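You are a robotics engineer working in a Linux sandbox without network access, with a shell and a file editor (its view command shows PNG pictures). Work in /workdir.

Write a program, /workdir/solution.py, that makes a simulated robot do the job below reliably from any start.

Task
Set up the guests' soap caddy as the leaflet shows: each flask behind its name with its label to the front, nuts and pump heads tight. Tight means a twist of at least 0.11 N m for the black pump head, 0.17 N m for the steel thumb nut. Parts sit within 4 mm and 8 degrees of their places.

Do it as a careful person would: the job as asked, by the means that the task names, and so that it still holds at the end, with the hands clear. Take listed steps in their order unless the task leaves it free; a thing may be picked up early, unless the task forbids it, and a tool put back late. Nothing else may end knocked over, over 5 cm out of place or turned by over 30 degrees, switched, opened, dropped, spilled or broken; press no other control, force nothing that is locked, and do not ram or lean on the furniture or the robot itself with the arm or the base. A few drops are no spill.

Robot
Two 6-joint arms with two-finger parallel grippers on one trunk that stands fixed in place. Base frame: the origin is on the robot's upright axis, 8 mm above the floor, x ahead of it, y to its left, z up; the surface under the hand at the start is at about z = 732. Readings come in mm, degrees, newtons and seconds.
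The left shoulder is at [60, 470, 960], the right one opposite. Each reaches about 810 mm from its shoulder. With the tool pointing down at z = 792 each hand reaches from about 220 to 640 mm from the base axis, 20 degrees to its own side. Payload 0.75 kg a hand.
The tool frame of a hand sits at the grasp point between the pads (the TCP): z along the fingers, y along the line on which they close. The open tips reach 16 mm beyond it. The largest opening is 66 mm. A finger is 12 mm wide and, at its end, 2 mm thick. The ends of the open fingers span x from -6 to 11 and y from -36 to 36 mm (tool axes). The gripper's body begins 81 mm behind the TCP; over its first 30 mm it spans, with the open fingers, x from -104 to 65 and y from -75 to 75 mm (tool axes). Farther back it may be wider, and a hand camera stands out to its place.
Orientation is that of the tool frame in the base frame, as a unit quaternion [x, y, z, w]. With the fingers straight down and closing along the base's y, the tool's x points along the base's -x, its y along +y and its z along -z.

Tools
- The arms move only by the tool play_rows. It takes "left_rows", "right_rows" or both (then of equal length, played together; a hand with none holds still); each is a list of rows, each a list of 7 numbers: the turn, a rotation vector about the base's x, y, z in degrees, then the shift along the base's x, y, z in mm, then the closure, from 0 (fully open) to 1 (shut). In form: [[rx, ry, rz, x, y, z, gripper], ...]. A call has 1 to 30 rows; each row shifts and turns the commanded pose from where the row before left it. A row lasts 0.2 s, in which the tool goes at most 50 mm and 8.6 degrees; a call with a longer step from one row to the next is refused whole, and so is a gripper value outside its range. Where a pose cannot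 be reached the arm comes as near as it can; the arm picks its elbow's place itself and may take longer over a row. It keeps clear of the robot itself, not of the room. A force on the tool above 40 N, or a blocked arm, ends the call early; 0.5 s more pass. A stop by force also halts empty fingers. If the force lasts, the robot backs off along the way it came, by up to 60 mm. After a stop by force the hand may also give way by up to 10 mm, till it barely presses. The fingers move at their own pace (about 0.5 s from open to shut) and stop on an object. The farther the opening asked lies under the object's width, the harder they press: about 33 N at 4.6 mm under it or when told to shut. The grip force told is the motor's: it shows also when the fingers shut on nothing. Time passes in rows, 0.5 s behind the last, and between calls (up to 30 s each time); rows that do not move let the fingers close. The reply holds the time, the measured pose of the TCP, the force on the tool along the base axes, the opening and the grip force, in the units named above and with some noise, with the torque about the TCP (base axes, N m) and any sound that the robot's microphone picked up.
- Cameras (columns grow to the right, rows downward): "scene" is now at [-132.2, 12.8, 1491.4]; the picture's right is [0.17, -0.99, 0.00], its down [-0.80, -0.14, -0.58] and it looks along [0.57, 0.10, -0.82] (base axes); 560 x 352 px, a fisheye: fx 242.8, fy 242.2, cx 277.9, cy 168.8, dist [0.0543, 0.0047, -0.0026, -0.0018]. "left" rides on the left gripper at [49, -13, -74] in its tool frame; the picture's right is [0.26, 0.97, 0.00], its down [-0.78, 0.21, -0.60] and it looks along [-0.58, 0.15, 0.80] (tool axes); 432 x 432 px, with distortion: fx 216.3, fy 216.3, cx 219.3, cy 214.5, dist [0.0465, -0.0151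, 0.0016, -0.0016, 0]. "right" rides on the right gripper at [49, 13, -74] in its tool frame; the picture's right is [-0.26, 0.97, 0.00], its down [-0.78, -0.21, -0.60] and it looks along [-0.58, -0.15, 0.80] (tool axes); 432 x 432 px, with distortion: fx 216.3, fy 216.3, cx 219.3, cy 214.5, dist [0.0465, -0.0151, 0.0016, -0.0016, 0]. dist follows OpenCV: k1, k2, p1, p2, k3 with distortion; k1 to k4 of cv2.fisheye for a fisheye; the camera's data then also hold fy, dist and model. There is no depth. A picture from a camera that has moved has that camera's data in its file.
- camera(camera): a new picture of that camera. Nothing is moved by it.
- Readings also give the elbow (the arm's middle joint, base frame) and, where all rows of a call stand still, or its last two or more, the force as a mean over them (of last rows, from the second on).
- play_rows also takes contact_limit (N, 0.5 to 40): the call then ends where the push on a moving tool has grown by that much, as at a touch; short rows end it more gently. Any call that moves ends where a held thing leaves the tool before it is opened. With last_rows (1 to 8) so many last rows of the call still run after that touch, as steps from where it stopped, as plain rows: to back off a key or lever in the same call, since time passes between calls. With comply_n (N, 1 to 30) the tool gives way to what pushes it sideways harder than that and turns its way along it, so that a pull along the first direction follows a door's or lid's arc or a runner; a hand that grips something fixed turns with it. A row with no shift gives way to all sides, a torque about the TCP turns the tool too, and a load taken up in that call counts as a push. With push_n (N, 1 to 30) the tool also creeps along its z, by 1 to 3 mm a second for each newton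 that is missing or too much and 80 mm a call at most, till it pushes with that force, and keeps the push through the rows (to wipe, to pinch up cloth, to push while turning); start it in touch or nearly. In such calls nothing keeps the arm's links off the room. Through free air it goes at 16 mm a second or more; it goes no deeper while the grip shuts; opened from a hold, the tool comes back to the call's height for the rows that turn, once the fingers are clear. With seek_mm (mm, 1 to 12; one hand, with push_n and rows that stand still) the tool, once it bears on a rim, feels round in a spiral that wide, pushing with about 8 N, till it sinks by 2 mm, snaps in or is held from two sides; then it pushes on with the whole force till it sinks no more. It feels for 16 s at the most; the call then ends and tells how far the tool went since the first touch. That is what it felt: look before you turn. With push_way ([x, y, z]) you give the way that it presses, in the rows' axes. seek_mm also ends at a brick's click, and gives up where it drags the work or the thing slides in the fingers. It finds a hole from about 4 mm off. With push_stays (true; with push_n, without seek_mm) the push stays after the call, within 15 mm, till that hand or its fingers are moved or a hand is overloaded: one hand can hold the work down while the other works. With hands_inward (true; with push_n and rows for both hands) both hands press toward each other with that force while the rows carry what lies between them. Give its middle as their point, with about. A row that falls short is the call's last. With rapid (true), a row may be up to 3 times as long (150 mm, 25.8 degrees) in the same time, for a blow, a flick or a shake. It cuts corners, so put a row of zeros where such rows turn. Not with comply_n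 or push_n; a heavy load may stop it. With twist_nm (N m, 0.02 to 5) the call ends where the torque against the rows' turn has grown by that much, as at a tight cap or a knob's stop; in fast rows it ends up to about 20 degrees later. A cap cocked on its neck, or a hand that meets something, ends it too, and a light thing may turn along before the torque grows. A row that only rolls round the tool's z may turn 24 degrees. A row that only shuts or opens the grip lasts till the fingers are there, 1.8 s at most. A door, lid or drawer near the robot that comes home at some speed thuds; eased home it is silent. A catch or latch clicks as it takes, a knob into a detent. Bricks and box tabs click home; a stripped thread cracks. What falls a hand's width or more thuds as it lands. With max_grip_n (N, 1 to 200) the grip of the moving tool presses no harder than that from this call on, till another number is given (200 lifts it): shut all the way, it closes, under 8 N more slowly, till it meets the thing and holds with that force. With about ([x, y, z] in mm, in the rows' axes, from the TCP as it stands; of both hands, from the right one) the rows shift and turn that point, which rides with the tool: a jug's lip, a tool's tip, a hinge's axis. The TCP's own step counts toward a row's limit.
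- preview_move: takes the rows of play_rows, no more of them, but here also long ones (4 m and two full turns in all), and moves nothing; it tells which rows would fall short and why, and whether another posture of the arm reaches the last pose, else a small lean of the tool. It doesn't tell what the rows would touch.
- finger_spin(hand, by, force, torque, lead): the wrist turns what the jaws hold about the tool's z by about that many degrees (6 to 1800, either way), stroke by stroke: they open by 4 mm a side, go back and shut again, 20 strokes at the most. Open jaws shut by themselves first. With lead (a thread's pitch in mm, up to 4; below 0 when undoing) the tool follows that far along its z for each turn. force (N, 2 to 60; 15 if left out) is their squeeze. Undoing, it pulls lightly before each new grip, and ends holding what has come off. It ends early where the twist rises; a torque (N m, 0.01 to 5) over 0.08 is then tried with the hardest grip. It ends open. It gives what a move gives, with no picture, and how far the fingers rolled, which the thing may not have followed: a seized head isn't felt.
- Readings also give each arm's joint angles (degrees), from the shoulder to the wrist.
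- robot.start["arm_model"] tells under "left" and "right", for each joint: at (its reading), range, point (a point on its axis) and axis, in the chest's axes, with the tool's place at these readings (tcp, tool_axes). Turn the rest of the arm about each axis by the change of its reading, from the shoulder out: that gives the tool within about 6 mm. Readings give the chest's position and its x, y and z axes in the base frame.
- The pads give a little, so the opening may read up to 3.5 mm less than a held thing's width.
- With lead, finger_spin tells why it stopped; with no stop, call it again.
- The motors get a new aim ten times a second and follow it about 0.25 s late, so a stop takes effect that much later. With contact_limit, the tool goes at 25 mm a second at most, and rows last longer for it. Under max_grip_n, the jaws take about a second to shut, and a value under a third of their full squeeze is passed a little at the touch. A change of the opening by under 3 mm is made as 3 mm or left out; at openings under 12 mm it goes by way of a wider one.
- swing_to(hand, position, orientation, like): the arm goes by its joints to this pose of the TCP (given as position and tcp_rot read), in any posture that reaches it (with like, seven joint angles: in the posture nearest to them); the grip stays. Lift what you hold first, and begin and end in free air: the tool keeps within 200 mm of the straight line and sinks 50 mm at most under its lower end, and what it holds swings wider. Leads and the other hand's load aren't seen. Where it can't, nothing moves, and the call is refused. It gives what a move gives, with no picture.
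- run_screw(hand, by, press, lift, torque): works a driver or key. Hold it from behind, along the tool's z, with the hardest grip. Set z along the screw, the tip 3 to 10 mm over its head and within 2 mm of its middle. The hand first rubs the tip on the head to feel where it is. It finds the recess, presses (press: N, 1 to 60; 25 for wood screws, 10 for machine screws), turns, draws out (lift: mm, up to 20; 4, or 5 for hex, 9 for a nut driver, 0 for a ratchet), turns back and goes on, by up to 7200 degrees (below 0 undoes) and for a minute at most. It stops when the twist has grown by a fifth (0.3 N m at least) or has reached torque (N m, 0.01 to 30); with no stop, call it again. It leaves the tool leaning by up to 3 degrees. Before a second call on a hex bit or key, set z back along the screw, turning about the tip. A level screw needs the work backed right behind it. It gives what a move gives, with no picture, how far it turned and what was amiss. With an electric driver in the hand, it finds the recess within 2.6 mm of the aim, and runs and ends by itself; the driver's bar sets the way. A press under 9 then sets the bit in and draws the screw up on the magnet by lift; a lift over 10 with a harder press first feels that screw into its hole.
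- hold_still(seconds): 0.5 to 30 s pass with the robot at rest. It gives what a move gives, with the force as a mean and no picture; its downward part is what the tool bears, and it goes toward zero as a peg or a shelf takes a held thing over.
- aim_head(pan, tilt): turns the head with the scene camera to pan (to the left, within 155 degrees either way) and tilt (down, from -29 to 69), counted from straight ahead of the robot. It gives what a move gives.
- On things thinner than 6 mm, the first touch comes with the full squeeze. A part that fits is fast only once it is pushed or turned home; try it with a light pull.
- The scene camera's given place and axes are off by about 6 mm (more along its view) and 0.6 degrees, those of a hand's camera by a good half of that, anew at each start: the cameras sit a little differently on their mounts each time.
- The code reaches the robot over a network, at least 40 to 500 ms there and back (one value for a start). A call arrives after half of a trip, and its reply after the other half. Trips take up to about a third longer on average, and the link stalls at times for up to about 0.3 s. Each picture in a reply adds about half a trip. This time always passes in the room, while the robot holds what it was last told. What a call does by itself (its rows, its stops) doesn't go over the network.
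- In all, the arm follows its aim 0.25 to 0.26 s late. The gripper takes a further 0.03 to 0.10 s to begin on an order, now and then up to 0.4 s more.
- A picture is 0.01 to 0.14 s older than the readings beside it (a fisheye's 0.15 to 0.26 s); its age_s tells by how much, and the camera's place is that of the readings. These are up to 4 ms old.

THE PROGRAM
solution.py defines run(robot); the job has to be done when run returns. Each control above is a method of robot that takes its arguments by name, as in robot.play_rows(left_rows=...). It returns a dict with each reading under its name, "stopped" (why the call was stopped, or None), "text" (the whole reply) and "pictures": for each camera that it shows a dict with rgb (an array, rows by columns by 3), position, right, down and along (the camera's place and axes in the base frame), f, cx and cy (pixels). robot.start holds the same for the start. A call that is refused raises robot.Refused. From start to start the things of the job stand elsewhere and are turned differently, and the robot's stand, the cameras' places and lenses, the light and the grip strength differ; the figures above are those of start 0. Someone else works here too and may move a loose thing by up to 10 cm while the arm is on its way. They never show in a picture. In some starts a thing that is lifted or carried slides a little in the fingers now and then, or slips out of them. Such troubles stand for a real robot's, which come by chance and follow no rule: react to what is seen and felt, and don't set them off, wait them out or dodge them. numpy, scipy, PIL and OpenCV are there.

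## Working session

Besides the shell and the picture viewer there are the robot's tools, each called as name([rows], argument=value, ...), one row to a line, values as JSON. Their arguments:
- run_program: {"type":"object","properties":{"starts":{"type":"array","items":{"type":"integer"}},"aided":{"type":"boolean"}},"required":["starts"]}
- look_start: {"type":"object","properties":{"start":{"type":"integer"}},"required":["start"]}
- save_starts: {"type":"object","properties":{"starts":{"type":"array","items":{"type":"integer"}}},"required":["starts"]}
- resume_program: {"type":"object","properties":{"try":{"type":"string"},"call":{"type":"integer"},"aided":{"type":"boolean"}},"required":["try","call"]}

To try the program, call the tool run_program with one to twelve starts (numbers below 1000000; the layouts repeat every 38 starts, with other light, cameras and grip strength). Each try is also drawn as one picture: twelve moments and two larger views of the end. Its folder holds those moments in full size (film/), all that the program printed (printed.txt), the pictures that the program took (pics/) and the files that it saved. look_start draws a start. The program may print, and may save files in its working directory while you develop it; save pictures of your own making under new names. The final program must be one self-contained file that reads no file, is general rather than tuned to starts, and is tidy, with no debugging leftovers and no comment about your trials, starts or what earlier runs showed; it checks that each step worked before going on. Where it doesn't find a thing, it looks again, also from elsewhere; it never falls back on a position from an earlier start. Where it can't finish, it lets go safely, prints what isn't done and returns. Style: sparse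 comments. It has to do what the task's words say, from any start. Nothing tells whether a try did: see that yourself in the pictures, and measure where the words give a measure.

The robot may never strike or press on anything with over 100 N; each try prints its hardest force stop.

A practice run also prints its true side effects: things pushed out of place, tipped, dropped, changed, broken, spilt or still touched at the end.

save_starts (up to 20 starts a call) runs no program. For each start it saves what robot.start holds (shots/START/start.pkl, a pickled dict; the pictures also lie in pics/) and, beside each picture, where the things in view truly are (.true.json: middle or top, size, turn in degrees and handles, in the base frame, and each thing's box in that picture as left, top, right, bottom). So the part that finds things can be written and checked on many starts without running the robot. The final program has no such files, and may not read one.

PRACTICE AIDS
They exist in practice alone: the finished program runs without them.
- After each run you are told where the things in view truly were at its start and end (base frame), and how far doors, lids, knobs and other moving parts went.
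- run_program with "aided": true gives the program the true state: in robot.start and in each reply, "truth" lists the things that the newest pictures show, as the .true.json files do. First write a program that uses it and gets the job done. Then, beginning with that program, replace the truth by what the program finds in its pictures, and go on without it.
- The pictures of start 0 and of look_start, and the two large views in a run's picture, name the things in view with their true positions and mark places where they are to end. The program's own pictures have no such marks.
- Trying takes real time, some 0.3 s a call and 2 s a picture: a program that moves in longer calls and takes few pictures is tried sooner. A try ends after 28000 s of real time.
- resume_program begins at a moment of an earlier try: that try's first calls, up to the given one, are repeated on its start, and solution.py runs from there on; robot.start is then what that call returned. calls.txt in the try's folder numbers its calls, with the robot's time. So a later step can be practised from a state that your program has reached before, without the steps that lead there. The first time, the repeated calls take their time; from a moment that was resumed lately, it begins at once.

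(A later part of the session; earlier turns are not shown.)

```bash
cd /workdir; cat src/47_plans.py src/48_search.py
```

```text
# ---------------------------------------------------------------- choosing grips

# width: between the pads; opening: of the jaws around it; tips: height of the fingertips on the part;
# entry: how high it stays if it catches on its seat's edge; lift: how far it comes straight down to its seat.
Handling = namedtuple("Handling", "width opening tips entry lift", defaults=(0, 0))
HANDLING = {"dish": Handling(1.5, 17.5, 6, 5.5, 22), "flask": Handling(23, 43, 124, 34.5, 52),
            "plate": Handling(42, 53, -3, 21, 36), "nut": Handling(23, 37, 2.5, 3, 22),
            "pump": Handling(31.5, 44, 2.5, 8, 118), "pump's top": Handling(21, 34, 37.5),
            "pump's tube": Handling(3.5, 22, -35)}
Grip = namedtuple("Grip", "hand handling lean tool")
# aside: a shift that takes the part out from under something before it is lifted.
Move = namedtuple("Move", "cost grip holder local final aside", defaults=(BLOCKED, None, None, None, False, np.eye(4)))
LEANS = (0, 10, 20, 30, 38, 45, 52, -10, -20, -30, -38)
FLAT_LEANS = (60, 70, 80, 90, 105, 120, 135, -50, -65, -80, -95, -115)
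PAD = vec(3.5, 0, 8)
APPROACH = 56
NOZZLE = np.linspace((0, -12, 43), (0, -28, 40), 6)
bulk_for = functools.cache(Bulk)


def kind(name):
    return name.split()[-1]


def lift_from(holder, name):
    return 28 if holder in ("table", "rest") else HANDLING[kind(name)].lift


def backed(tool, distance):
    return tool @ shift(0, 0, -distance)


def hold_at(point, bearing, lean):
    """A tool pose that points toward the bearing as it leans, with its lowest fingertip corner level with the point."""
    rise = max((16 - PAD[2]) * np.cos(lean * RAD) + 5.5 * abs(np.sin(lean * RAD)), 5.5)
    return shift(point + rise * UP) @ spin(bearing) @ turn(0, -lean, 0) @ DOWNWARD @ shift(-PAD)


def holds(part):
    """Tool poses in the part's frame, with their leans, extra costs and the piece that is gripped."""
    tips = HANDLING[part].tips
    if part == "dish":
        for x, y, bearing, lean in itertools.product((-35, 0, 35), (-17.3, 17.3), (0, 180), LEANS):
            yield hold_at(vec(x, y, tips), bearing, lean), lean, abs(x) / 15, part
    elif part == "plate":
        for x, aslant, bearing, lean in itertools.product((-20, 0, 20), (-20, -14, -8, 0, 8, 14, 20), (0, 180), LEANS):
            slanted = shift(x, 0, 3) @ turn(aslant, 0, 0) @ shift(0, 0, -3 - 0.27 * abs(aslant))
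            yield slanted @ hold_at(tips * UP, bearing, lean), lean, abs(x) / 5 + abs(aslant) / 6, part
            if not aslant:
                yield hold_at(vec(x, 0, 0.8), bearing, lean), lean, abs(x) / 5 + 8, part
    else:
        for bearing, lean in itertools.product(range(0, 360, 15), LEANS + FLAT_LEANS):
            yield hold_at(tips * UP, bearing, lean), lean, (lean < 0) / 2, part
            if part == "pump":
                yield hold_at(HANDLING["pump's top"].tips * UP, bearing, lean), lean, (lean < 0) / 2 + 1, "pump's top"
            for lower in (0, 30) if part == "pump" and abs(lean) > 75 else ():
                yield hold_at((HANDLING["pump's tube"].tips - lower) * UP, bearing, lean), lean, 3 + lower / 30, "pump's tube"


def nozzle_gap(tool, opening):
    """Between a pump's nozzle and the fingers of a tool that is given in the pump's frame."""
    fingers = bulk_for(opening).planes[len(HAND):]
    return (fingers[..., :3] @ apply(inverse(tool), NOZZLE).T + fingers[..., 3:]).max(1).min() - 3


@functools.cache
def ways_to_hold(name):
    """Grips with their costs."""
    found = []
    for tool, lean, cost, piece in holds(kind(name)):
        handling = HANDLING[piece]
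        planes, own = bulk_for(handling.opening).planes, apply(inverse(tool), POINTS[name][::3])
        if name in FLASKS + PUMPS and (planes[..., :3] @ own.T + planes[..., 3:]).max(1).min() < 1:
            continue
        if name in PUMPS and (nozzle_gap(tool, handling.width) < 1.5
                              or min(nozzle_gap(backed(tool, k), handling.opening) for k in (0, 15, 30, 45)) < 3.5):
            continue
        cost += 2.2 + abs(lean) / 40 if lean in FLAT_LEANS else (lean / 40) ** 2
        found += [(cost, Grip(hand, handling, lean, tool)) for hand in HANDS]
    return found


def ranked(options):
    return sorted((option for option in options if option[0] < BLOCKED), key=lambda option: option[0])


def some(options, count):
    """The best of the ranked options and a sample of the rest."""
    return options[:count] + options[count::len(options) // count + 1]


def vacant(world, pose, but=None):
    return all(norm(world.pose(name)[:3, 3] - pose[:3, 3]) > 20 for name in world.things() if name != but)


def cheaper(*moves):
    return min(moves, key=lambda move: move.cost)


class Planner:
    """Finds a grip that takes a part from where it is to its seat, or else to a place in between."""

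    def __init__(self, world, name, held=None):
        self.world, self.name, self.room = world, name, Room(world, [name])
        self.exits = [] if held else self.ways_out()
        self.first = [(0, held)] if held else ranked(
            (self.direct(self.exits, [option]).cost, option[1]) for option in ways_to_hold(name))

    def ways_out(self):
        """The part's present place, with the shifts that free it."""
        here = Move(0, None, self.world.parent[self.name], self.world.local[self.name])
        own = apply(self.world.pose(self.name), POINTS[self.name])
        above = self.room.points[self.room.heights > own[:, 2].min() + 17]
        overhead, around, found = cKDTree(above[:, :2]), cKDTree(above), []
        if here.holder not in ("table", "rest") or overhead.query(own[:, :2])[0].min() > 5:
            return [here]
        least, rise = min(around.query(own)[0].min() - 0.5, 5), 7 if self.name in PUMPS else 3
        for bearing in range(0, 360, 15):
            cost = 0
            for distance in range(4, 160, 4):
                aside = shift(apply(spin(bearing), (distance, 0, rise)))
                gap = around.query(apply(aside, own), distance_upper_bound=20)[0].min()
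                cost += 0.08 + max(12 - gap, 0) / 40
                if gap < least:
                    break
                if overhead.query(apply(aside, own)[:, :2], distance_upper_bound=20)[0].min() > 18:
                    found.append(here._replace(cost=cost, aside=aside))
                    break
        return ranked(found)[:4] or [here._replace(cost=10)]

    def cost(self, grip, place):
        pose = self.world.pose(place.holder) @ place.local
        tool, total, lift = pose @ grip.tool, place.cost, lift_from(place.holder, self.name)
        back = APPROACH * (not place.final or kind(self.name) in THREADS)
        if tool[2, 2] > 0:
            return BLOCKED
        for at in (tool, raised(place.aside @ tool, lift), backed(tool, back)):
            if total < BLOCKED:
                total += 2 * self.world.strain(grip.hand, at)
        for at in (tool, raised(place.aside @ tool, 25), backed(tool, back / 2)):
            if total < BLOCKED:
                total += self.room.crowding(bulk_for(grip.handling.opening), at)
        if place.final and kind(self.name) in THREADS:
            total += min(self.world.strain(grip.hand, pose @ spin(-45) @ grip.tool), 0.5 if self.name in PUMPS else 3)
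        return total

    def direct(self, places, grips=None, bound=BLOCKED):
        move = Move(bound)
        for cost, grip in self.first if grips is None else grips:
            for place in places:
                if cost + place.cost < move.cost:
                    move = cheaper(move, place._replace(cost=cost + self.cost(grip, place), grip=grip))
        return move

    def best(self, seats):
        lying = tilt_of(self.world.pose(self.name)) > 45
        if lying:
            seats = seats + [stop._replace(cost=stop.cost + 2) for stop in some(self.stops(), 40)]
        move = self.direct(seats)
        if not self.first or move.cost < min(self.first[0][0], 6 * lying) + 3 + 3 * lying:
            return move
        options = [option for option in ways_to_hold(self.name) if option[0] < 5 and (option[1].lean > 55 or not lying)]
        last = ranked((self.direct(seats, [option], 12).cost, option[1]) for option in options)
        stops = self.free_spots(LYING.get(kind(self.name), [])) if lying else self.stops()
        for stop in some(stops, 150) if last else ():
            there = self.direct([stop], some(self.first, 7), move.cost - last[0][0] - 0.3)
            if there.grip:
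                onward = self.direct([stop._replace(cost=0)], some(last, 40 if lying else 7), move.cost - there.cost)
                move = there._replace(cost=there.cost + onward.cost) if onward.grip else move
        return move

    def stops(self):
        """Where the part can be left upright for a while."""
        world, name = self.world, self.name
        if name == "plate" and "rest" in world.local:
            return [Move(4, None, "rest", shift(0, y, REST_TOP) @ spin(yaw)) for y in (0, -14, 14) for yaw in (0, 180)]
        if name not in PUMPS:
            return self.free_spots([np.eye(4)])
        return [Move(2, None, task.holder, task.local @ spin(yaw)) for task in STEPS[-1] for yaw in range(0, 360, 20)
                if vacant(world, world.pose(task.holder) @ task.local, name)]

    def free_spots(self, attitudes):
        """Places on the bare table, which cost more far away and close to other things."""
        tree, here, found = cKDTree(self.room.points[::3, :2]), self.world.pose(self.name)[:2, 3], []
        yaws = range(0, 360, 360 if self.name in NUTS else 45)
        for x, y in itertools.product(range(250, 580, 40), range(-600, 601, 40)):
            if cv2.pointPolygonTest(self.world.table_edge, (x, y), True) > 90:
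                for attitude, yaw in itertools.product(attitudes, yaws):
                    spot = shift(x, y, 0) @ spin(yaw) @ attitude
                    gap = tree.query(apply(spot, POINTS[self.name][::7])[:, :2], distance_upper_bound=60)[0].min()
                    if gap > 20:
                        found.append(Move(2.5 + max(55 - gap, 0) / 15 + norm(here - (x, y)) / 600, None, "table", spot))
        return ranked(found)


def best_stroke(world, name, options):
    """Of the grips with costs, the one that turns the part best clockwise, and how far it can."""
    room, pose, known = Room(world, [name]), world.pose(name), {}

    def possible(grip, angle):
        tool = spin(-angle) @ grip.tool
        key = (*grip[:3], round(heading(tool[:3, 1]) / 7.5) % 48)
        if key not in known:
            tools = [backed(pose @ tool, k) for k in (0, APPROACH / 2, APPROACH)]
            known[key] = (all(world.strain(grip.hand, at) < 0.9 for at in tools[::2])
                          and all(room.crowding(bulk_for(grip.handling.opening), at) < 1.5 for at in tools))
        return known[key]

    strokes = []
    for cost, grip in options:
        angle = next((k for k in np.arange(0, 250, 7.5) if not possible(grip, k)), 250) - 7.5
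        strokes.append((angle / (1.5 + cost), grip, angle))
    return max(strokes, key=lambda stroke: stroke[0])[1:]
# ---------------------------------------------------------------- searching the table

CELL = 3
GRID = np.stack(np.mgrid[120:930:CELL, -840:780:CELL], axis=-1).astype(np.float32)
SYMMETRY = {"dish": 180, "plate": 180, "stand": 180, "flask": 90, "nut": 1}


def tint_of(name):
    finish = FINISHES[SHAPES[name][0].finish]
    return finish if finish in TINTS else None


def depth_map(picture, bodies, tint):
    """How far one sees past the known bodies; not at all where they have the tint that is sought."""
    rows, columns = picture.free.shape
    pixels = np.stack(np.meshgrid(np.arange(1.5, columns, 4), np.arange(1.5, rows, 4)), axis=-1)
    depth, finish, _ = cast(bodies, picture.pose[:3, 3], picture.rays(pixels))
    depth[np.array([name.split()[0] == tint for name in FINISHES])[finish]] = 0
    depth = np.minimum(depth, 2000).astype(np.float32).reshape(pixels.shape[:2])
    return cv2.resize(cv2.erode(depth, np.ones((3, 3))), (columns, rows), interpolation=cv2.INTER_NEAREST)


def plan_view(picture, depth, tint, height):
    """A picture laid on the grid at a height: where it shows, and its tint or its edges' doubled angles."""
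    points = np.dstack([GRID, np.full(GRID.shape[:2], height, np.float32)])
    pixels = picture.project(points).astype(np.float32)
    shown = picture.shows(points) & (sample(depth, pixels) > norm(points - picture.pose[:3, 3], axis=2) - 5)
    if tint:
        return shown, shown * sample(picture.tint(tint), pixels)
    tone = sample(picture.tone, cv2.resize(pixels, None, fx=2, fy=2)) * np.float32([1, 2, 2])
    slope = (cv2.Scharr(tone, cv2.CV_32F, 0, 1) + 1j * cv2.Scharr(tone, cv2.CV_32F, 1, 0)) / 32
    edges = np.sum(slope ** 2, axis=2) / (np.sum(np.abs(slope) ** 2, axis=2) + (0.012 + picture.grain) ** 2)
    return shown, shown * edges.reshape(len(GRID), 2, -1, 2).mean((1, 3))


def table_edge(views, floor):
    """The outline of the table top."""
    shown, bare = (sum(k) for k in zip(*[plan_view(*view, "bare", floor) for view in views]))
    bare = cv2.morphologyEx(np.uint8(bare > 0.45 * shown + 0.4), cv2.MORPH_OPEN, np.ones((7, 7)))
    return cv2.convexHull(GRID[bare == bare.max()])


def label_signs(picture, bodies, flask):
    """For each face of the first body: up to 1 if it shows a label, down to -1 if it is bare."""
    patch = np.stack(np.meshgrid(np.linspace(-11, 11, 5), -22.6, np.linspace(52, 92, 7)), axis=-1).reshape(-1, 3)
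    eye, tint, signs = picture.pose[:3, 3], picture.tint(tint_of(flask)), np.zeros(4)
    for face in range(4):
        pose = bodies[0][1] @ spin(90 * face)
        points = apply(pose, patch)
        rays = unit(points - eye)
        facing = np.mean(rays @ pose[:3, 1])
        seen = picture.shows(points) & (cast(bodies, eye, rays)[0] > norm(points - eye, axis=1) - 3)
        if facing > 0.08 and seen.mean() > 0.3:
            sign = np.clip(1.25 - 5 * sample(tint, picture.project(points[seen])).mean(), -1, 1)
            signs[face] = sign * seen.mean() * np.clip(4 * facing - 0.7 if sign > 0 else 3 * facing - 0.2, 0, 1)
    return signs


def stencil(name, attitude):
    """Level layers of points, with weights for a tint or with doubled angles for edges."""
    tint, solids = tint_of(name), SHAPES[name]
    if tint:
        solids = [solid for solid in solids if FINISHES[solid.finish] == tint]
        corners = apply(attitude, np.concatenate([solid.points for solid in solids]))
        low, high = corners.min(0), corners.max(0)
        plane = np.stack(np.mgrid[low[0] - 12:high[0] + 12:1.5, low[1] - 12:high[1] + 12:1.5, 0:1], axis=-1)[:, :, 0]
        planes = [plane + height * UP for height in low[2] + (high[2] - low[2]) * vec(0.12, 0.38, 0.64, 0.9)]
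        own = apply(inverse(attitude), planes)
        inside = np.any([(own @ solid.planes[:, :3].T + solid.planes[:, 3]).max(3) < 0 for solid in solids], axis=0)
        for plane, section in zip(planes, inside):
            ring = (cv2.distanceTransform(np.uint8(~section), cv2.DIST_L2, 3) < 7) & ~section
            weights = (section - (0.8 if name in PUMPS else 0.5) * ring * section.sum() / ring.sum()) / inside.sum()
            yield plane[0, 0, 2], plane[section | ring], weights[section | ring]
        return
    ends = apply(attitude, np.concatenate([solid.edges(apply(inverse(attitude), 1e4 * UP)) for solid in solids if solid.drawn]))
    ends = ends[np.abs(ends[:, 0, 2] - ends[:, 1, 2]) < 0.5]
    lines = [np.linspace(a, b, int(norm(a - b)) + 2) for a, b in ends]
    points, ways = np.concatenate([line[1:] for line in lines]), np.concatenate([np.diff(line, axis=0) for line in lines])
    weights = (unit(ways) @ [1j, -1, 0]) ** 2 * norm(ways, axis=1) / norm(ways, axis=1).sum()
    for height in np.unique(points[:, 2].round()):
        layer = points[:, 2].round() == height
        if layer.mean() > 0.15:
            yield height, points[layer], weights[layer]


def likely_poses(views, floor, area, name, attitude, count):
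    """The places on the table where a thing in this attitude agrees best with (picture, depth map) views."""
    tint, layers, peaks = tint_of(name), [], []
    for height, points, weights in stencil(name, attitude):
        shown, cue = (sum(k) for k in zip(*[plan_view(*view, tint, floor + height) for view in views]))
        layers.append((points, weights, [cv2.GaussianBlur(np.float32(k), (0, 0), 0.6) for k in (cue.real, cue.imag, shown)]))
    radius = max(norm(points[:, :2], axis=1).max() for points, _, _ in layers)
    period, half = SYMMETRY.get(kind(name), 360) if tilt_of(attitude) < 5 else 360, int(radius / CELL) + 1
    allowed = cv2.fillConvexPoly(np.zeros(GRID.shape[:2], np.float32), np.int32((area - GRID[0, 0])[..., ::-1] / CELL), 1)
    for yaw in np.linspace(0, period, int(period * RAD * radius / (10 if tint else 5 + radius / 60)) + 1, endpoint=False):
        score = np.zeros(GRID.shape[:2], np.float32)
        for points, weights, fields in layers:
            cells = tuple(np.rint(apply(spin(yaw), points)[:, :2].T / CELL).astype(int) + half)
            turned = weights * np.exp(2j * yaw * RAD * (not tint))
            for field, values in zip(fields, (turned.real, turned.imag, -0.08 * np.abs(weights))):
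                kernel = np.zeros((2 * half + 1,) * 2, np.float32)
                np.add.at(kernel, cells, values)
                score += cv2.filter2D(field, -1, kernel, borderType=cv2.BORDER_CONSTANT) if values.any() else 0
        score *= allowed
        for _ in range(count):
            i, j = np.unravel_index(score.argmax(), score.shape)
            peaks.append((score[i, j], GRID[i, j], yaw))
            score[max(i - 6, 0):i + 7, max(j - 6, 0):j + 7] = 0
    chosen = []
    for score, point, yaw in sorted(peaks, key=lambda peak: -peak[0]):
        if all(norm(point - at) > max(radius / 2, 18) or abs(wrap(yaw - turned, period)) > 30 for _, at, turned in chosen):
            chosen.append((score, point, yaw))
    return [(score, shift(*point, 0) @ spin(yaw) @ attitude) for score, point, yaw in chosen[:count]]
```

```bash
cd /workdir; cat src/50_arms.py src/60_finder.py
```

```text
# ---------------------------------------------------------------- moving an arm

class Setback(Exception):
    """A step did not work and has to be tried anew."""


def lead_for(hand, joints, way):
    """How far each joint's command has to lead it, against friction and weight, to move it this way."""
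    frames = arm_frames(hand, joints)
    load = (frames[4][:2, 3] + frames[6][:2, 3]) / 2
    friction = vec(0.14, 0.0025 * norm(load - frames[0][:2, 3]), 0.0013 * norm(load - frames[2][:2, 3]), 0.12, 0.22, 0.12)
    return friction * (np.sign(way) - vec(0, 1.1, 1, 0, 0, 0))


class Arm:
    def __init__(self, rig, hand):
        self.rig, self.world, self.hand = rig, rig.world, hand
        self.lead, self.closure = lead_for(hand, self.joints, 0), 0.0

    @property
    def tool(self):
        return self.world.pose(self.hand)

    @property
    def opening(self):
        return self.rig.readings[self.hand + "_grip_width"]

    @property
    def joints(self):
        return joints_for(self.hand, self.world.reading[self.hand])

    def play(self, steps, **options):
        rows = [[*map(float, step), self.closure] for step in steps]
        for first in range(0, len(rows), 30):
            reply = self.rig.call("play_rows", **{self.hand + "_rows": rows[first:first + 30]}, **options)
            if reply["stopped"]:
                self.lead = np.zeros(6)
                return reply["stopped"]
        return None

    def open_to(self, opening, **options):
        self.closure = float(np.clip(1 - opening / FULL_OPENING, 0, 1))
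        self.play(np.zeros((3, 6)), **options)

    def drive(self, targets, pace=30.0, care=0.9, touching=False, **options):
        """Moves through joint angles, leading each joint by its friction. Tells why it stopped early."""
        joints, lead, steps = self.joints, self.lead, []
        command = arm_frames(self.hand, joints + lead)[-1]
        for target in targets:
            if target[2] < min(JOINT_LOW[2] - 12, joints[2]):
                raise Setback(f"the {self.hand} hand cannot reach so far")
            change = wrap(target - joints)
            lead = lead + (lead_for(self.hand, target, change) - lead) * care * (np.abs(change) > 0.02)
            joints = joints + change
            previous, command = command, arm_frames(self.hand, joints + lead)[-1]
            step = step_between(previous, command)
            count = int(max(norm(step[3:]) / pace, norm(step[:3]) / min(8, pace / 2))) + 1
            steps += [step / count] * count
        stopped = self.play(steps + [np.zeros(6)] * 2, **options)
        if not stopped:
            short = wrap(joints - self.joints)
            self.lead = lead + short
            if not touching:
                moved = ((change - short) * np.sign(change) > 0.05) & (np.abs(change) > 0.02)
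                low, high, moving = (lead_for(self.hand, joints, way) for way in (-1, 1, change))
                self.lead = np.where(moved, moving, np.clip(self.lead, low, high))
        return stopped

    def follow(self, path, **options):
        return self.drive([self.world.joints_at(self.hand, tool) for tool in path], **options)

    def trim(self, point, steps, **options):
        """Fine, level moves of a point in the tool's frame, by the joints that have little friction."""
        weights, joints = vec(0.5, 0.5, 2, 3, 3, 0.1), self.joints
        gain = np.linalg.solve(twists(apply(self.tool, point)), joint_twists(arm_frames(self.hand, joints)))
        solver = np.linalg.pinv(gain * vec(1, 0, 0, 1, 1, 1) * weights[:, None], 1e-4) * weights
        return self.drive([joints + solver @ step for step in steps], **options)

    def wiggle(self, point, radius, yaw):
        angles = np.arange(1, 25) * 30 * RAD
        sizes = np.minimum(np.minimum(angles, angles[-1] - angles) / 3, 1)
        steps = [k * vec(0, 0, yaw * np.sin(1.5 * a), radius * np.cos(a), radius * np.sin(a), 0) for k, a in zip(sizes, angles)]
        return self.trim(point, steps, touching=True)

    def relax(self):
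        """Stops pressing."""
        joints = self.joints
        lead = np.clip(self.lead, lead_for(self.hand, joints, -1), lead_for(self.hand, joints, 1))
        lead = (lead + lead_for(self.hand, joints, 0)) / 2
        step, self.lead = step_between(*[arm_frames(self.hand, joints + k)[-1] for k in (self.lead, lead)]), lead
        self.play([step / 3] * 3)

    def settle(self, goal, point=(0, 0, 0), within=0.5, tries=8):
        """Brings a point of the tool's frame over its place at the goal."""
        for _ in range(tries):
            miss, turned = apply(goal, point) - apply(self.tool, point), step_between(self.tool, goal)[:3]
            if norm(miss) > 3 or norm(turned[:2]) > 1.2:
                stopped = self.follow([goal], care=0.8)
            elif norm(miss[:2]) > within or abs(turned[2]) > within:
                stopped = self.trim(point, [np.r_[turned, miss]], care=0.7)
            else:
                return True
            if stopped:
                break
        return False


GOOD_FIT = 0.38


def support(match):
    return (match.score - GOOD_FIT) * match.length ** 0.5


def park_pose(hand):
    return shift(270, 410 * SIDE[hand], 1090) @ DOWNWARD


def other(hand):
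    return HANDS[hand == "left"]


class Rig:
    """The robot, its latest readings and what is known of the world."""

    def __init__(self, robot):
        self.robot, self.world, self.readings = robot, World(), {}
        self.note(robot.start)
        self.arms = {hand: Arm(self, hand) for hand in HANDS}

    def note(self, reply):
        if "left_position" in reply:
            self.readings = reply
            for hand in HANDS:
                turned = Rotation.from_quat(reply[hand + "_tcp_rot"]).as_rotvec(degrees=True)
                self.world.read(hand, shift(reply[hand + "_position"]) @ turn(turned))
        return reply

    def call(self, control, **arguments):
        return self.note(getattr(self.robot, control)(**arguments))

    def load(self, hand):
        return next(iter(self.world.children(hand)), None)

    def travel(self, hand, goal):
        world, arm, partner, load = self.world, self.arms[hand], self.arms[other(hand)], self.load(hand)
        if norm(step_between(arm.tool, goal)) < 12:
            return
        room = Room(world, [load], [arm_points(partner.hand, partner.tool, partner.opening)])
        bulk = Bulk(arm.opening, apply(world.local[load], CORNERS[load]) if load else None)
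        way = route(world, room, bulk, hand, goal)
        if way is None:
            raise Setback(f"no clear way for the {hand} hand")
        stopped = arm.drive(way, pace=25 if load else 35)
        if stopped:
            raise Setback(stopped)

    def park(self, *hands):
        for hand in hands:
            if norm(step_between(self.arms[hand].tool, park_pose(hand))) > 40:
                self.travel(hand, park_pose(hand))

    def vantages(self, hand, points, subject=None):
        """Poses of a free hand from which its camera sees the points, with costs and directions of view."""
        world, partner, middle = self.world, self.arms[other(hand)], np.mean(points, axis=0)
        room = Room(world, more=[arm_points(partner.hand, raised(partner.tool, k), FULL_OPENING) for k in (0, -50)])
        bulk, bodies = bulk_for(FULL_OPENING), self.bodies(hand, subject)[bool(subject):]
        for turned, lean, distance in itertools.product(range(-120, 121, 20), (0, 20, 35, 50, 62), (130, 170, 220, 280, 360)):
            bearing = heading(middle - SHOULDER[hand]) + turned
            tool = shift(middle) @ spin(bearing) @ turn(0, -lean, 0) @ DOWNWARD @ shift(0.2 * distance - 32, 0, -distance)
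            cost = world.strain(hand, tool)
            if cost < 1.5 and room.gaps(bulk, tool).min() > 30 and abs(backed(tool, HAND_LENGTH)[1, 3]) < 640:
                eye = apply(tool, CAMERA_MOUNT[hand][:3, 3])
                hidden = cast(bodies, eye, unit(points - eye))[0] < norm(points - eye, axis=1) - 10
                cost += 4 * hidden.mean() + distance / 120 + abs(lean - 45) / 50 + (turned / 90) ** 2
                yield cost, hand, tool, unit(middle - eye)

    def bodies(self, camera, first=None):
        names = sorted(self.world.things(), key=lambda name: name != first)
        bodies = [(SHAPES[name], self.world.pose(name)) for name in names] + [(PLATFORM, np.eye(4))]
        for hand, arm in self.arms.items():
            if hand != camera:
                frames = arm_frames(hand, joints_for(hand, arm.tool))
                bodies += finger_bodies(arm.tool, arm.opening) + [(HAND, arm.tool), (LINK, frames[1]), (LINK, frames[2])]
        return bodies

    def picture(self, camera):
        picture = Picture(camera, self.call("camera", camera=camera))
        if camera in HANDS:
            self.recall(picture)
            picture.cover(finger_bodies(self.world.pose(camera), self.arms[camera].opening), 3)
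        else:
            self.world.place("scene camera", picture.pose, (0.6, 0.6, 0.6, 5, 5, 8))
        return picture

    def recall(self, picture):
        """Puts the arms in the filter where they were for a picture."""
        self.note(picture.reply)
        if picture.camera in HANDS:
            self.world.read(picture.camera, picture.given_pose @ inverse(CAMERA_MOUNT[picture.camera]))
        picture.pose = self.world.pose(picture.camera + " camera")
        return picture

    def gauge_camera(self, hand):
        """Finds a hand camera's place on its mount from the fingers in its picture."""
        world, name = self.world, hand + " camera"
        picture = Picture(hand, self.call("camera", camera=hand))
        picture.pose, tool = world.pose(name), world.pose(hand)
        match = Match(picture, finger_bodies(tool, self.arms[hand].opening), tool, world.doubt(hand, name, tool), 2)
        if match.score > 0.3:
            world.correct(world.relative_gain(hand, name, tool), match.information, match.evidence)
        return match.score > 0.3

    def match(self, picture, name):
        camera, pose = picture.camera + " camera", self.world.pose(name)
        picture.pose = self.world.pose(camera)
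        return Match(picture, self.bodies(picture.camera, name), pose, self.world.doubt(name, camera, pose))

    def accept(self, picture, name, match):
        camera = picture.camera + " camera"
        gain = self.world.relative_gain(name, camera, self.world.pose(name))
        self.world.correct(gain, match.information, match.evidence)
        picture.pose = self.world.pose(camera)

    def fit(self, picture, name, lenient=True):
        """Corrects a thing's pose by the picture, allowing for a slip or a nudge if it fits badly."""
        world, match = self.world, self.match(picture, name)
        if lenient and match.length > 20 and match.score < 0.6 and world.parent[name] in ("table", "rest", *HANDS):
            covariance = world.covariance.copy()
            if world.parent[name] in HANDS:
                world.loosen(name, (3, 9, 3, 5, 0.3, 6), world.pose(world.parent[name]) @ shift(PAD))
            else:
                world.loosen(name, (0, 0, 4, 7, 7, 0), shift(world.pose(name)[:3, 3]))
            second = self.match(picture, name)
            if second.score > max(match.score + 0.15, 0.45) and second.length > 0.7 * match.length:
                match = second
            else:
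                world.covariance = covariance
        if match.score > GOOD_FIT and match.length > 20:
            self.accept(picture, name, match)
            if name in FLASKS:
                world.note_label(name, label_signs(picture, self.bodies(picture.camera, name), name))
        return match

    def look(self, camera, names):
        picture = self.picture(camera)
        return picture, {name: self.fit(picture, name) for name in names}
# ---------------------------------------------------------------- finding the things

BORNE_OUT = 0.09


# Where a hand takes its pictures of the table: x, y toward its own side, yaw outward and lean.
TOUR = [(430, 400, -70, 0), (380, 170, -20, 0), (280, 110, -10, -8), (380, 130, 55, 0)]
SEARCH_ORDER = ("caddy", *FLASKS, "plate", "dish", "leaflet", "stand", *PUMPS, *NUTS)


def attitudes(name):
    """Groups of ways in which a thing may rest over the table, the likelier first."""
    if name in PUMPS:
        return [LYING["pump"]]
    if name in FLASKS:
        return [[np.eye(4)], LYING["flask"][:1]]
    return [[shift(0, 0, REST_TOP)]] * (name == "plate") + [[np.eye(4)]]


def perches(name):
    """The holes and seats in which a part may sit."""
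    seats = [(task.holder, task.local) for step in STEPS for task in step if name in task.parts]
    return [("stand", shift(x, 0, STAND_TOP)) for x in SLOTS if name in PUMPS] + seats


class Finder(Rig):
    def __init__(self, robot):
        super().__init__(robot)
        self.handled = set()

    def views(self, pictures, tint):
        return [(picture, depth_map(picture, self.bodies(picture.camera), tint)) for picture in map(self.recall, pictures)]

    def weigh(self, pictures, name):
        """Fits a thing to earlier pictures, the most telling first, and tells how strongly they bear it out."""
        matches = [self.match(self.recall(picture), name) for picture in pictures]
        order = ranked((-support(match), picture) for match, picture in zip(matches, pictures) if match.length > 20)
        if order and order[0][0] < 0:
            matches = [self.fit(self.recall(picture), name, lenient=False) for _, picture in order]
        self.note(pictures[-1].reply)
        return sum(map(support, matches)) / (sum(match.length ** 0.5 for match in matches) + 8)

    def choose(self, pictures, name, holder, guesses, doubt):
        """Settles on the pose that the pictures bear out best, if they bear one out."""
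        world = self.world
        world.forget(name)
        before = world.state()

        def trial(local):
            world.place(name, local, np.zeros(6), holder)
            world.loosen(name, doubt, shift(world.pose(name)[:3, 3]))
            result = (self.weigh(pictures, name), world.local[name], world.state())
            self.tried(name, result[0])
            world.restore(before)
            return result

        results = sorted(map(trial, guesses), key=lambda result: -result[0])
        results += [trial(local) for score, local, _ in results[:2] if score > max(results[0][0] - 0.05, 0)]
        score, _, state = max(results, key=lambda result: result[0], default=(0, None, None))
        if score > BORNE_OUT:
            world.restore(state)
        return score > BORNE_OUT

    def search(self, pictures, name):
        world = self.world
        world.forget(name)
        for holder, local in perches(name):
            guesses = [local @ spin(yaw) for yaw in range(0, 360, 60 if name in PUMPS else 360)]
            doubt = (1, 1, 20 if name in PUMPS else 2, 1.5, 1.5, 0.5 if holder == "stand" else 3)
            if (holder in world.local and (holder == "stand" or name in self.handled)
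                    and vacant(world, world.pose(holder) @ local) and self.choose(pictures, name, holder, guesses, doubt)):
                return True
        # The hands' cameras are known well enough for a search only after they have seen something.
        views = self.views(pictures if world.things() else pictures[:1], tint_of(name))
        for group in attitudes(name):
            table, lying = world.pose("table"), tilt_of(group[0]) > 5
            doubt = (6, 6, 10, 5, 5, 4) if lying else (0, 0, 10 if name in FLASKS else 3, 5, 5, 0.1)
            found = [(score, local) for attitude in group
                     for score, local in likely_poses(views, table[2, 3], world.table_edge, name, attitude, 5)
                     if vacant(world, table @ local, "rest")]
            guesses = [local for score, local in found if score > (0.4 if lying else 0.7) * max(k for k, _ in found)]
            if self.choose(pictures, name, "table", guesses, doubt if world.things() else (0, 0, 4, 25, 15, 0.1)):
                if name in PUMPS:
                    self.choose(pictures, name, "table", [world.local[name] @ spin(k) for k in range(0, 360, 45)], doubt)
                if name == "plate" and group[0][2, 3]:
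                    world.place("rest", inverse(group[0]), (0.1, 0.1, 1, 2, 2, 0.1), name)
                    world.attach("rest", "table")
                return name in world.local
        self.note(pictures[-1].reply)
        return False

    def tour(self, offset):
        """Pictures of the whole table."""
        self.park(*HANDS)
        pictures = [self.picture("scene")]
        for hand, side in SIDE.items():
            self.arms[hand].open_to(FULL_OPENING)
            for x, y, yaw, lean in TOUR:
                view = shift(x - offset, (y + offset) * side, 1070) @ spin((yaw - offset / 2) * side) @ turn(0, -lean, 0)
                self.travel(hand, within_reach(hand, view @ DOWNWARD))
                pictures.append(self.picture(hand))
            self.park(hand)
            pictures.append(self.picture(hand))
        return pictures

    def take_stock(self, pictures, trusted=()):
        """Checks the known things against the pictures and searches them for the others."""
        world = self.world
        for name in SEARCH_ORDER:
            if name in world.local and name not in trusted:
                world.loosen(name, (0, 0, 2, 3, 3, 0), shift(world.pose(name)[:3, 3]))
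                before = world.state()
                if self.weigh(pictures, name) < (0 if world.children(name) else BORNE_OUT):
                    world.restore(before)
                    world.forget(name)
        for name in SEARCH_ORDER:
            if name in ("caddy", "plate") and not self.handled:
                world.table_edge = table_edge(self.views(pictures, "bare"), world.pose("table")[2, 3])
            if name not in world.local:
                self.search(pictures, name)
        self.note(pictures[-1].reply)

    def close_ups(self, points, count, subject=None):
        """Pictures of the points from several sides."""
        self.park(*HANDS)
        options, pictures = [view for hand in HANDS for view in self.vantages(hand, points, subject)], []
        while options and len(pictures) < count:
            _, hand, tool, way = ranked(options)[0]
            self.park(other(hand))
            self.arms[hand].open_to(FULL_OPENING)
            self.travel(hand, tool)
            pictures.append(self.look(hand, [name for name in ("caddy", "stand") if name in self.world.local])[0])
            options = [view for view in options if view[3] @ way < 0.82]
        return pictures

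    def find_label(self, flask):
        """Looks at a flask from the side until only one of its faces can have the label."""
        for _ in range(3):
            signs, options = self.world.labels.get(flask, np.zeros(4)), []
            faces = np.nonzero(signs > signs[0] - 0.6)[0]
            for face, hand in itertools.product(faces, HANDS) if len(faces) > 1 else ():
                pose = self.world.pose(flask) @ spin(90 * face)
                views = self.vantages(hand, apply(pose, box(11, (-23,), (55, 72, 90))), flask)
                options += [view for view in views if view[3] @ pose[:3, 1] > 0.33]
            if not options:
                return len(faces) == 1
            _, hand, tool, _ = ranked(options)[0]
            self.park(other(hand))
            self.travel(hand, tool)
            self.look(hand, ["caddy", flask])
        return False
```

```bash
cd /workdir; cat src/70_skills.py src/80_job.py
```

```text
# ---------------------------------------------------------------- handling the parts

class Worker(Finder):
    def __init__(self, robot):
        super().__init__(robot)
        self.grips, self.turned = {}, {}

    def held(self, name):
        """The grip in which a part is held now, if any."""
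        hand = self.world.parent.get(name)
        return self.grips[hand]._replace(tool=inverse(self.world.local[name])) if hand in HANDS else None

    def watch(self, hand, name, points):
        """Brings a free hand's camera to where it sees most of the points. Tells whether it could."""
        views = ranked(self.vantages(hand, points, name))
        if views:
            self.arms[hand].open_to(FULL_OPENING)
            self.travel(hand, views[0][2])
        return bool(views)

    def see(self, camera, name, *others):
        """Takes a picture and fits the thing. Tells whether it is where it was thought; None if it is out of view."""
        world, before = self.world, self.world.local[name]
        marks = [k for k in dict.fromkeys(("plate" if self.turned else "caddy", "stand", *others)) if k in world.local]
        match = self.look(camera, [k for k in marks if k != name] + [name])[1][name]
        if name in FLASKS and norm(step_between(before, world.local[name])[:3]) > 60:
            raise Setback(f"the label of the {name} is on another side")
        return match.score > GOOD_FIT if match.length > 20 else None

    def close_on(self, name, grip):
        arm = self.arms[grip.hand]
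        arm.settle(self.world.pose(name) @ grip.tool, PAD, within=0.9, tries=5)
        arm.open_to(0)
        self.grips[grip.hand] = grip
        if abs(arm.opening - grip.handling.width) > 4:
            raise Setback(f"the grip missed the {name}")

    def grasp(self, name, grip, stages=(APPROACH - 10, 20, 0)):
        """Closes in on a part along the fingers, with a look before each stage."""
        world, arm = self.world, self.arms[grip.hand]
        arm.open_to(grip.handling.opening)
        self.travel(grip.hand, backed(world.pose(name) @ grip.tool, APPROACH))
        for distance in stages:
            world.loosen(name, (0, 0, 0.5, 1, 1, 0), shift(world.pose(name)[:3, 3]))
            if not self.see(grip.hand, name):
                raise Setback(f"the {name} is not where it was")
            arm.settle(backed(world.pose(name) @ grip.tool, distance), PAD, within=2, tries=3)
        if distance:
            arm.follow([backed(world.pose(name) @ grip.tool, distance * k / 3) for k in (2, 1, 0)], pace=10)
        self.close_on(name, grip)

    def withdraw(self, hand):
        """Opens the jaws and draws them back along the fingers, or upward where there is more room."""
        arm, opening, room = self.arms[hand], self.grips[hand].handling.opening, Room(self.world)
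        arm.open_to(opening)
        ways = [[within_reach(hand, away(arm.tool, APPROACH * k / 4)) for k in (1, 2, 3, 4)] for away in (backed, raised)]
        along, upward = (sum(room.crowding(bulk_for(opening), tool) for tool in way) for way in ways)
        arm.follow(ways[int(upward + 1 < along)], pace=15)

    def pick(self, name, grip, aside):
        world, arm, holder = self.world, self.arms[grip.hand], self.world.parent[name]
        self.grasp(name, grip)
        self.handled.add(name)
        miss = apply(inverse(arm.tool) @ world.pose(name) @ grip.tool, PAD) - PAD
        world.place(name, shift(miss * vec(1, 0, 1)) @ inverse(grip.tool), np.zeros(6), grip.hand)
        world.loosen(name, (1.5, 2, 1.5, 1, 0.3, 1.5), arm.tool @ shift(PAD))
        start, lift = arm.tool, lift_from(holder, name)
        if holder in FLASKS or name in NUTS and holder == "caddy":
            self.swing(name, grip.hand, -3, -9, touching=True, pace=3)
        if aside[2, 3]:
            arm.follow([shift(aside[:3, 3] * (k, k, 1)) @ start for k in np.linspace(0, 1, 6)], pace=6)
        stopped = arm.follow([raised(aside @ start, lift * k / 6) for k in range(1, 7)], pace=12)
        if stopped or not self.see(grip.hand, name):
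            raise Setback(f"the {name} did not come along")

    def put(self, name, hand, holder, local):
        world, arm, handling = self.world, self.arms[hand], HANDLING[kind(name)]
        entry = handling.entry if holder in ("caddy", *FLASKS) else 0

        def goal(height):
            return raised(world.pose(holder) @ local @ inverse(world.local[name]), height)

        def above():
            return world.pose(name, holder)[2, 3] - local[2, 3]

        self.travel(hand, goal(lift_from(holder, name)))
        rim = apply(world.pose(holder) @ local, CORNERS[name] * vec(1, 1, 0) + UP * (entry + 4))
        cameras = [hand] + [other(hand)] * bool(entry and name not in PUMPS and self.watch(other(hand), name, rim))
        around = [k for k in world.children("caddy") if k != "dish"] + ["caddy"] if entry else []
        for height in [10] if not entry else [handling.lift - 8, 22] if name in PUMPS else [entry + 12, entry + 6, entry + 6]:
            world.loosen(name, (0.2, 0.7, 0.2, 0.4, 0.05, 0.6), arm.tool @ shift(PAD))
            if not any([self.see(camera, name, *around) for camera in cameras]) and entry:
                raise Setback(f"the {name} is not in the hand as it was")
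            if above() > height + 30:
                arm.follow([goal(k) for k in np.linspace(above(), height, 7)[1:]], pace=15)
            arm.settle(goal(height), world.local[name][:3, 3], within=0.45 if height == entry + 6 else 1)
        for radius in (0, 1.5, 3):
            if radius:
                arm.wiggle(world.local[name][:3, 3], radius, radius * 40 / CORNERS[name][-1, 0] * (kind(name) not in THREADS))
            arm.follow([raised(arm.tool, max(entry - 10, -4) - above())], pace=3, touching=True)
            self.trace("lowered", name, holder, local)
            if above() < max(entry - 5, 2):
                break
        else:
            raise Setback(f"the {name} does not go into its place")
        if entry > 10:
            arm.follow([goal(-4)], pace=6, touching=True)
            self.trace("down", name, holder, local)

    def leave_on(self, holder, name):
        self.world.attach(name, holder)
        self.world.loosen(name, (1, 1, 1.5, 1.5, 1.5, 1.5))
        if holder != "table":
            self.world.loosen(holder, (0, 0, 0.3, 0.7, 0.7, 0))

    def let_go(self, name, holder):
        hand = self.world.parent[name]
        self.arms[hand].relax()
        self.leave_on(holder, name)
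        self.withdraw(hand)

    def bring(self, name, seats):
        """Sets a part into one of its seats, changing grips on the way if need be, and keeps hold of it."""
        for _ in range(4):
            planner = Planner(self.world, name, self.held(name))
            move = planner.best(seats)
            if not move.grip:
                raise Setback(f"no grip takes the {name} to its place")
            self.planned(name, move)
            self.park(other(move.grip.hand))
            if not self.held(name):
                self.pick(name, move.grip, planner.direct(planner.exits, [(0, move.grip)]).aside)
            self.put(name, move.grip.hand, move.holder, move.local)
            if move.final:
                return
            self.let_go(name, move.holder)
            self.see(move.grip.hand, name)
        raise Setback(f"the {name} does not get to its place")

    def swing(self, name, hand, angle, sink=0.0, **options):
        """Turns a hand clockwise about a part's axis. Gives how far it went and why it stopped."""
        arm, axis = self.arms[hand], self.world.pose(name)[:3, 3]
        start = arm.tool
        path = [shift(axis - UP * sink * share) @ spin(-angle * share) @ shift(-axis) @ start
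                for share in np.linspace(0, 1, int(abs(angle) / 7.6) + 2)[1:]]
        stopped = arm.follow(path, **options)
        return wrap(yaw_of(start @ inverse(arm.tool)) - angle / 2) + angle / 2, stopped

    def stroke(self, name, grip, angle, firmly):
        """Turns a gripped part along its thread. Tells whether its twist stopped the hand."""
        world, thread = self.world, THREADS[kind(name)]
        turned, stopped = self.swing(name, grip.hand, angle, 0.5 + thread.pitch * angle / 360, touching=True,
                                     pace=5 if firmly else 30, twist_nm=thread.firm if firmly else thread.snug)
        self.turned[name] += turned
        self.stroked(name, grip, angle, firmly, turned, stopped)
        height = thread.start - thread.pitch * min(self.turned[name], thread.angle) / 360
        x = min(POSTS, key=lambda x: abs(x - world.local[name][0, 3]))
        yaw = yaw_of(world.local[name]) - turned * (name in PUMPS and not firmly)
        doubt = (0.2, 0.2, 0.1 if name in NUTS else 9 if stopped or firmly else 3, 0.5, 0.5, 0.4)
        world.place(name, shift((x, ROW, height) if name in NUTS else height * UP) @ spin(yaw), doubt, world.parent[name])
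        if name in PUMPS:
            world.loosen(world.parent[name], (0.1, 0.1, 0.5, 0.3, 0.3, 0))
        world.loosen("caddy", (0, 0, 0.2, 0.5, 0.5, 0))
        if stopped and "torque" not in stopped:
            raise Setback(stopped)
        return bool(stopped)

    def screw(self, name, grip=None):
        """Runs a part down its thread and tightens it. It may be in a grip already."""
        world, thread = self.world, THREADS[kind(name)]
        options = [option for option in ways_to_hold(name) if 0 <= option[1].lean < 55]
        angle = best_stroke(world, name, [(0, grip)])[1] if grip else 0
        snug, firm, tries = False, 0, 0
        for count in range(80):
            if angle > 5:
                stopped = self.stroke(name, grip, min(angle, 18) if snug else angle, snug)
                seated = self.turned[name] > 0.9 * thread.angle
                firm, tries = firm + (snug and stopped), tries + snug
                snug = stopped and seated
            if firm == 2 or tries == 4 or self.turned[name] > 1.35 * thread.angle:
                break
            before = grip
            grip, angle = best_stroke(world, name, [(cost + 0.7 * bool(before and before.hand != k.hand), k) for cost, k in options])
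            if angle < 10:
                raise Setback(f"no grip turns the {name}")
            if name in NUTS and before and before[:3] == grip[:3]:
                self.turn_back(name, grip, angle, count % 3 == 0 or snug)
                continue
            if before:
                self.withdraw(before.hand)
            self.park(other(grip.hand))
            self.grasp(name, grip, [APPROACH])
        self.withdraw(grip.hand)
        if firm < 2 and tries < 4:
            raise Setback(f"the {name} does not get tight")

    def turn_back(self, name, grip, angle, look):
        """Opens the jaws and takes them round a nut to where their stroke starts."""
        world, arm = self.world, self.arms[grip.hand]
        arm.open_to(grip.handling.opening)
        gone = wrap(yaw_of(world.pose(name) @ grip.tool @ inverse(arm.tool)) - angle / 2) + angle / 2
        arm.follow([world.pose(name) @ spin(-k) @ grip.tool for k in np.linspace(gone, 0, int(abs(gone) / 7.6) + 2)[1:]])
        if look and self.see(grip.hand, "plate", name) is False:
            raise Setback("the plate is not where it was")
        self.close_on(name, grip)
# ---------------------------------------------------------------- the job

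ATTEMPTS = 6


class Job(Worker):
    def __init__(self, robot):
        super().__init__(robot)
        self.done, self.surveys = {}, 0

    def begin(self):
        for hand, arm in self.arms.items():
            arm.follow([raised(arm.tool, max(1060 - arm.tool[2, 3], 0))])
            arm.drive(np.linspace(arm.joints, joints_for(hand, park_pose(hand)), 12)[1:])
        self.call("aim_head", pan=0, tilt=50)
        for hand in HANDS:
            self.gauge_camera(hand)

    def survey(self):
        pictures = self.tour((0, 40, -30)[self.surveys % 3])
        self.surveys += 1
        self.take_stock(pictures, self.done.values())

    def miss(self, name, task):
        """How far a part is from its seat: tilt, yaw, sideways and upward."""
        pose = inverse(task.local) @ self.world.pose(name, task.holder)
        yaw = 0 if name in NUTS else min(abs(wrap(yaw_of(pose) - k)) for k in task.yaws)
        return vec(tilt_of(pose), yaw, norm(pose[:2, 3]), pose[2, 3])

    def part_for(self, task):
        """The part in the hand or on this seat, else one that stands near, else one that lies."""
        world = self.world
        names = [name for name in task.parts if name not in self.done.values()]
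        known = [name for name in names if name in world.local and task.holder in world.local
                 and (name not in self.turned or self.miss(name, task)[2] < 10)]
        name = min(known, default=names[0], key=lambda k: (
            not self.held(k), self.miss(k, task)[0] > 45, self.miss(k, task)[2]))
        if name in PUMPS and not self.held(name) and (not known or tilt_of(world.pose(name)) > 45):
            if known or "stand" in world.local:
                points = (apply(world.pose(name), CORNERS[name]) if known
                          else apply(world.pose("stand"), box(SLOTS, (-45, 0, 45), (25,))))
                self.search(self.close_ups(points, 4, name if known else None), name)
        if name not in world.local or task.holder not in world.local:
            raise Setback(f"the {kind(name)} or its place is not to be seen")
        return name

    def perform(self, task):
        world, name, grip = self.world, self.part_for(task), None
        if name in FLASKS and not self.held(name):
            self.find_label(name)
        if self.held(name) or name not in self.turned and np.any(self.miss(name, task) > (4, 7, 3.5, 3)):
            seats = [Move(0, None, task.holder, task.local @ spin(yaw), True) for yaw in task.yaws]
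            if name in PUMPS:
                seats += [Move(15 + abs(yaw) / 60, None, task.holder, task.local @ spin(yaw), True) for yaw in range(-160, 181, 20)]
            self.bring(name, seats)
            grip = self.held(name)
            if kind(name) not in THREADS:
                self.let_go(name, task.holder)
        if kind(name) in THREADS:
            self.leave_on(task.holder, name)
            self.turned.setdefault(name, 0)
            self.screw(name, grip)
        self.inspect(name, task)
        self.done[task.title] = name

    def inspect(self, name, task):
        world, thread = self.world, THREADS.get(kind(name))
        sunk = thread.pitch * thread.angle / 360 if thread else 0
        world.attach(name, task.holder)
        world.loosen(name, (0.5, 0.5, 1, 1, 1, 1.5))
        if not any([self.see(hand, name) for hand in HANDS]):
            pictures = self.close_ups(apply(world.pose(name), CORNERS[name][1::2]), 2, name)
            if not pictures or self.weigh(pictures, name) <= 0:
                raise Setback(f"the {name} is not in its place")
        if name in FLASKS:
            self.find_label(name)
        self.trace("left", name, task.holder, task.local)
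        if np.any(self.miss(name, task) > (4, 180 if thread else 7, 3.5, 3 - sunk)):
            raise Setback(f"the {name} does not sit right")
        seat = task.local @ shift(0, 0, -sunk) @ spin(yaw_of(world.local[name]))
        world.pin(name, task.holder, seat, (0.4, 0.4, FREE, 1.2, 1.2, 0.5))

    def regain(self, hand):
        """After a setback: takes a hand clear, and finds out how its part lies in it, if it still has one."""
        world, arm, name = self.world, self.arms[hand], self.load(hand)
        arm.relax()
        if name and arm.opening > self.grips[hand].handling.width - 8:
            rise = np.clip(world.pose("table")[2, 3] + 190 - apply(world.pose(name), CORNERS[name])[:, 2].min(), 0, lift_from(None, name))
            arm.follow([within_reach(hand, raised(arm.tool, rise * k / 4)) for k in (1, 2, 3, 4)], pace=12)
            pictures, kept = [self.picture(hand)], world.state()
            if self.watch(other(hand), name, apply(world.pose(name), CORNERS[name])):
                pictures.append(self.picture(other(hand)))
            guesses = [shift(PAD) @ turn(0, angle, 0) @ shift(-PAD) @ world.local[name] for angle in (0, -20, 20, -45, 45)]
            if self.choose(pictures, name, hand, guesses, (6, 6, 6, 5, 5, 6)):
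                world.labels.update(kept["labels"])
                return
            if arm.opening > 5:
                world.restore(kept)
                self.note(pictures[-1].reply)
                self.set_down(name)
        if name:
            world.forget(name)
        if hand in self.grips and Room(world).gaps(bulk_for(FULL_OPENING), arm.tool).min() < 25:
            self.withdraw(hand)

    def set_down(self, name):
        planner = Planner(self.world, name, self.held(name))
        move = planner.direct(some(planner.stops(), 200) + some(planner.free_spots(LYING["pump"] * (name in PUMPS)), 200))
        if not move.grip:
            raise Setback(f"no place to set the {name} down")
        self.put(name, move.grip.hand, move.holder, move.local)
        self.let_go(name, move.holder)

    def recover(self):
        for hand in HANDS:
            self.regain(hand)
        if not any(map(self.load, HANDS)):
            self.survey()

    def work(self):
        self.begin()
        shaken = True
        for step in STEPS:
            tries = dict.fromkeys((task.title for task in step), 0)
            while waiting := [task for task in step if task.title not in self.done]:
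                if min(tries[task.title] for task in waiting) >= ATTEMPTS:
                    return
                task = waiting[0]
                try:
                    if shaken:
                        self.recover()
                    task = min(waiting, key=lambda task: (*self.precedence(task, tries),))
                    self.perform(task)
                    shaken = False
                    self.finished(task)
                except (Setback, self.robot.Refused) as setback:
                    print(f"{task.title}: {setback}")
                    tries[task.title] += 1
                    shaken = True
                    if sum(tries.values()) >= ATTEMPTS * len(step):
                        return

    def precedence(self, task, tries):
        """A part in the hand comes first. Seats are filled from the side that is far from the loose parts."""
        world = self.world
        loose = [world.pose(name)[:3, 3] for name in world.things()
                 if kind(name) == kind(task.parts[0]) and name not in self.done.values()]
        far = norm((world.pose(task.holder) @ task.local)[:3, 3] - np.mean(loose, axis=0)) if loose and task.holder in world.local else 0
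        return not any(map(self.held, task.parts)), tries[task.title] // 2, -far

    def finish(self):
        """Leaves both hands empty and clear of the work."""
        for hand in HANDS * 2:
            try:
                self.regain(hand)
                if self.load(hand):
                    self.set_down(self.load(hand))
                self.park(hand)
            except (Setback, self.robot.Refused) as setback:
                print(setback)
        undone = [task.title for step in STEPS for task in step if task.title not in self.done]
        print("Not done: " + ", ".join(undone) if undone else "The caddy is set up.")


def run(robot):
    job = Job(robot)
    try:
        job.work()
    finally:
        job.finish()
```

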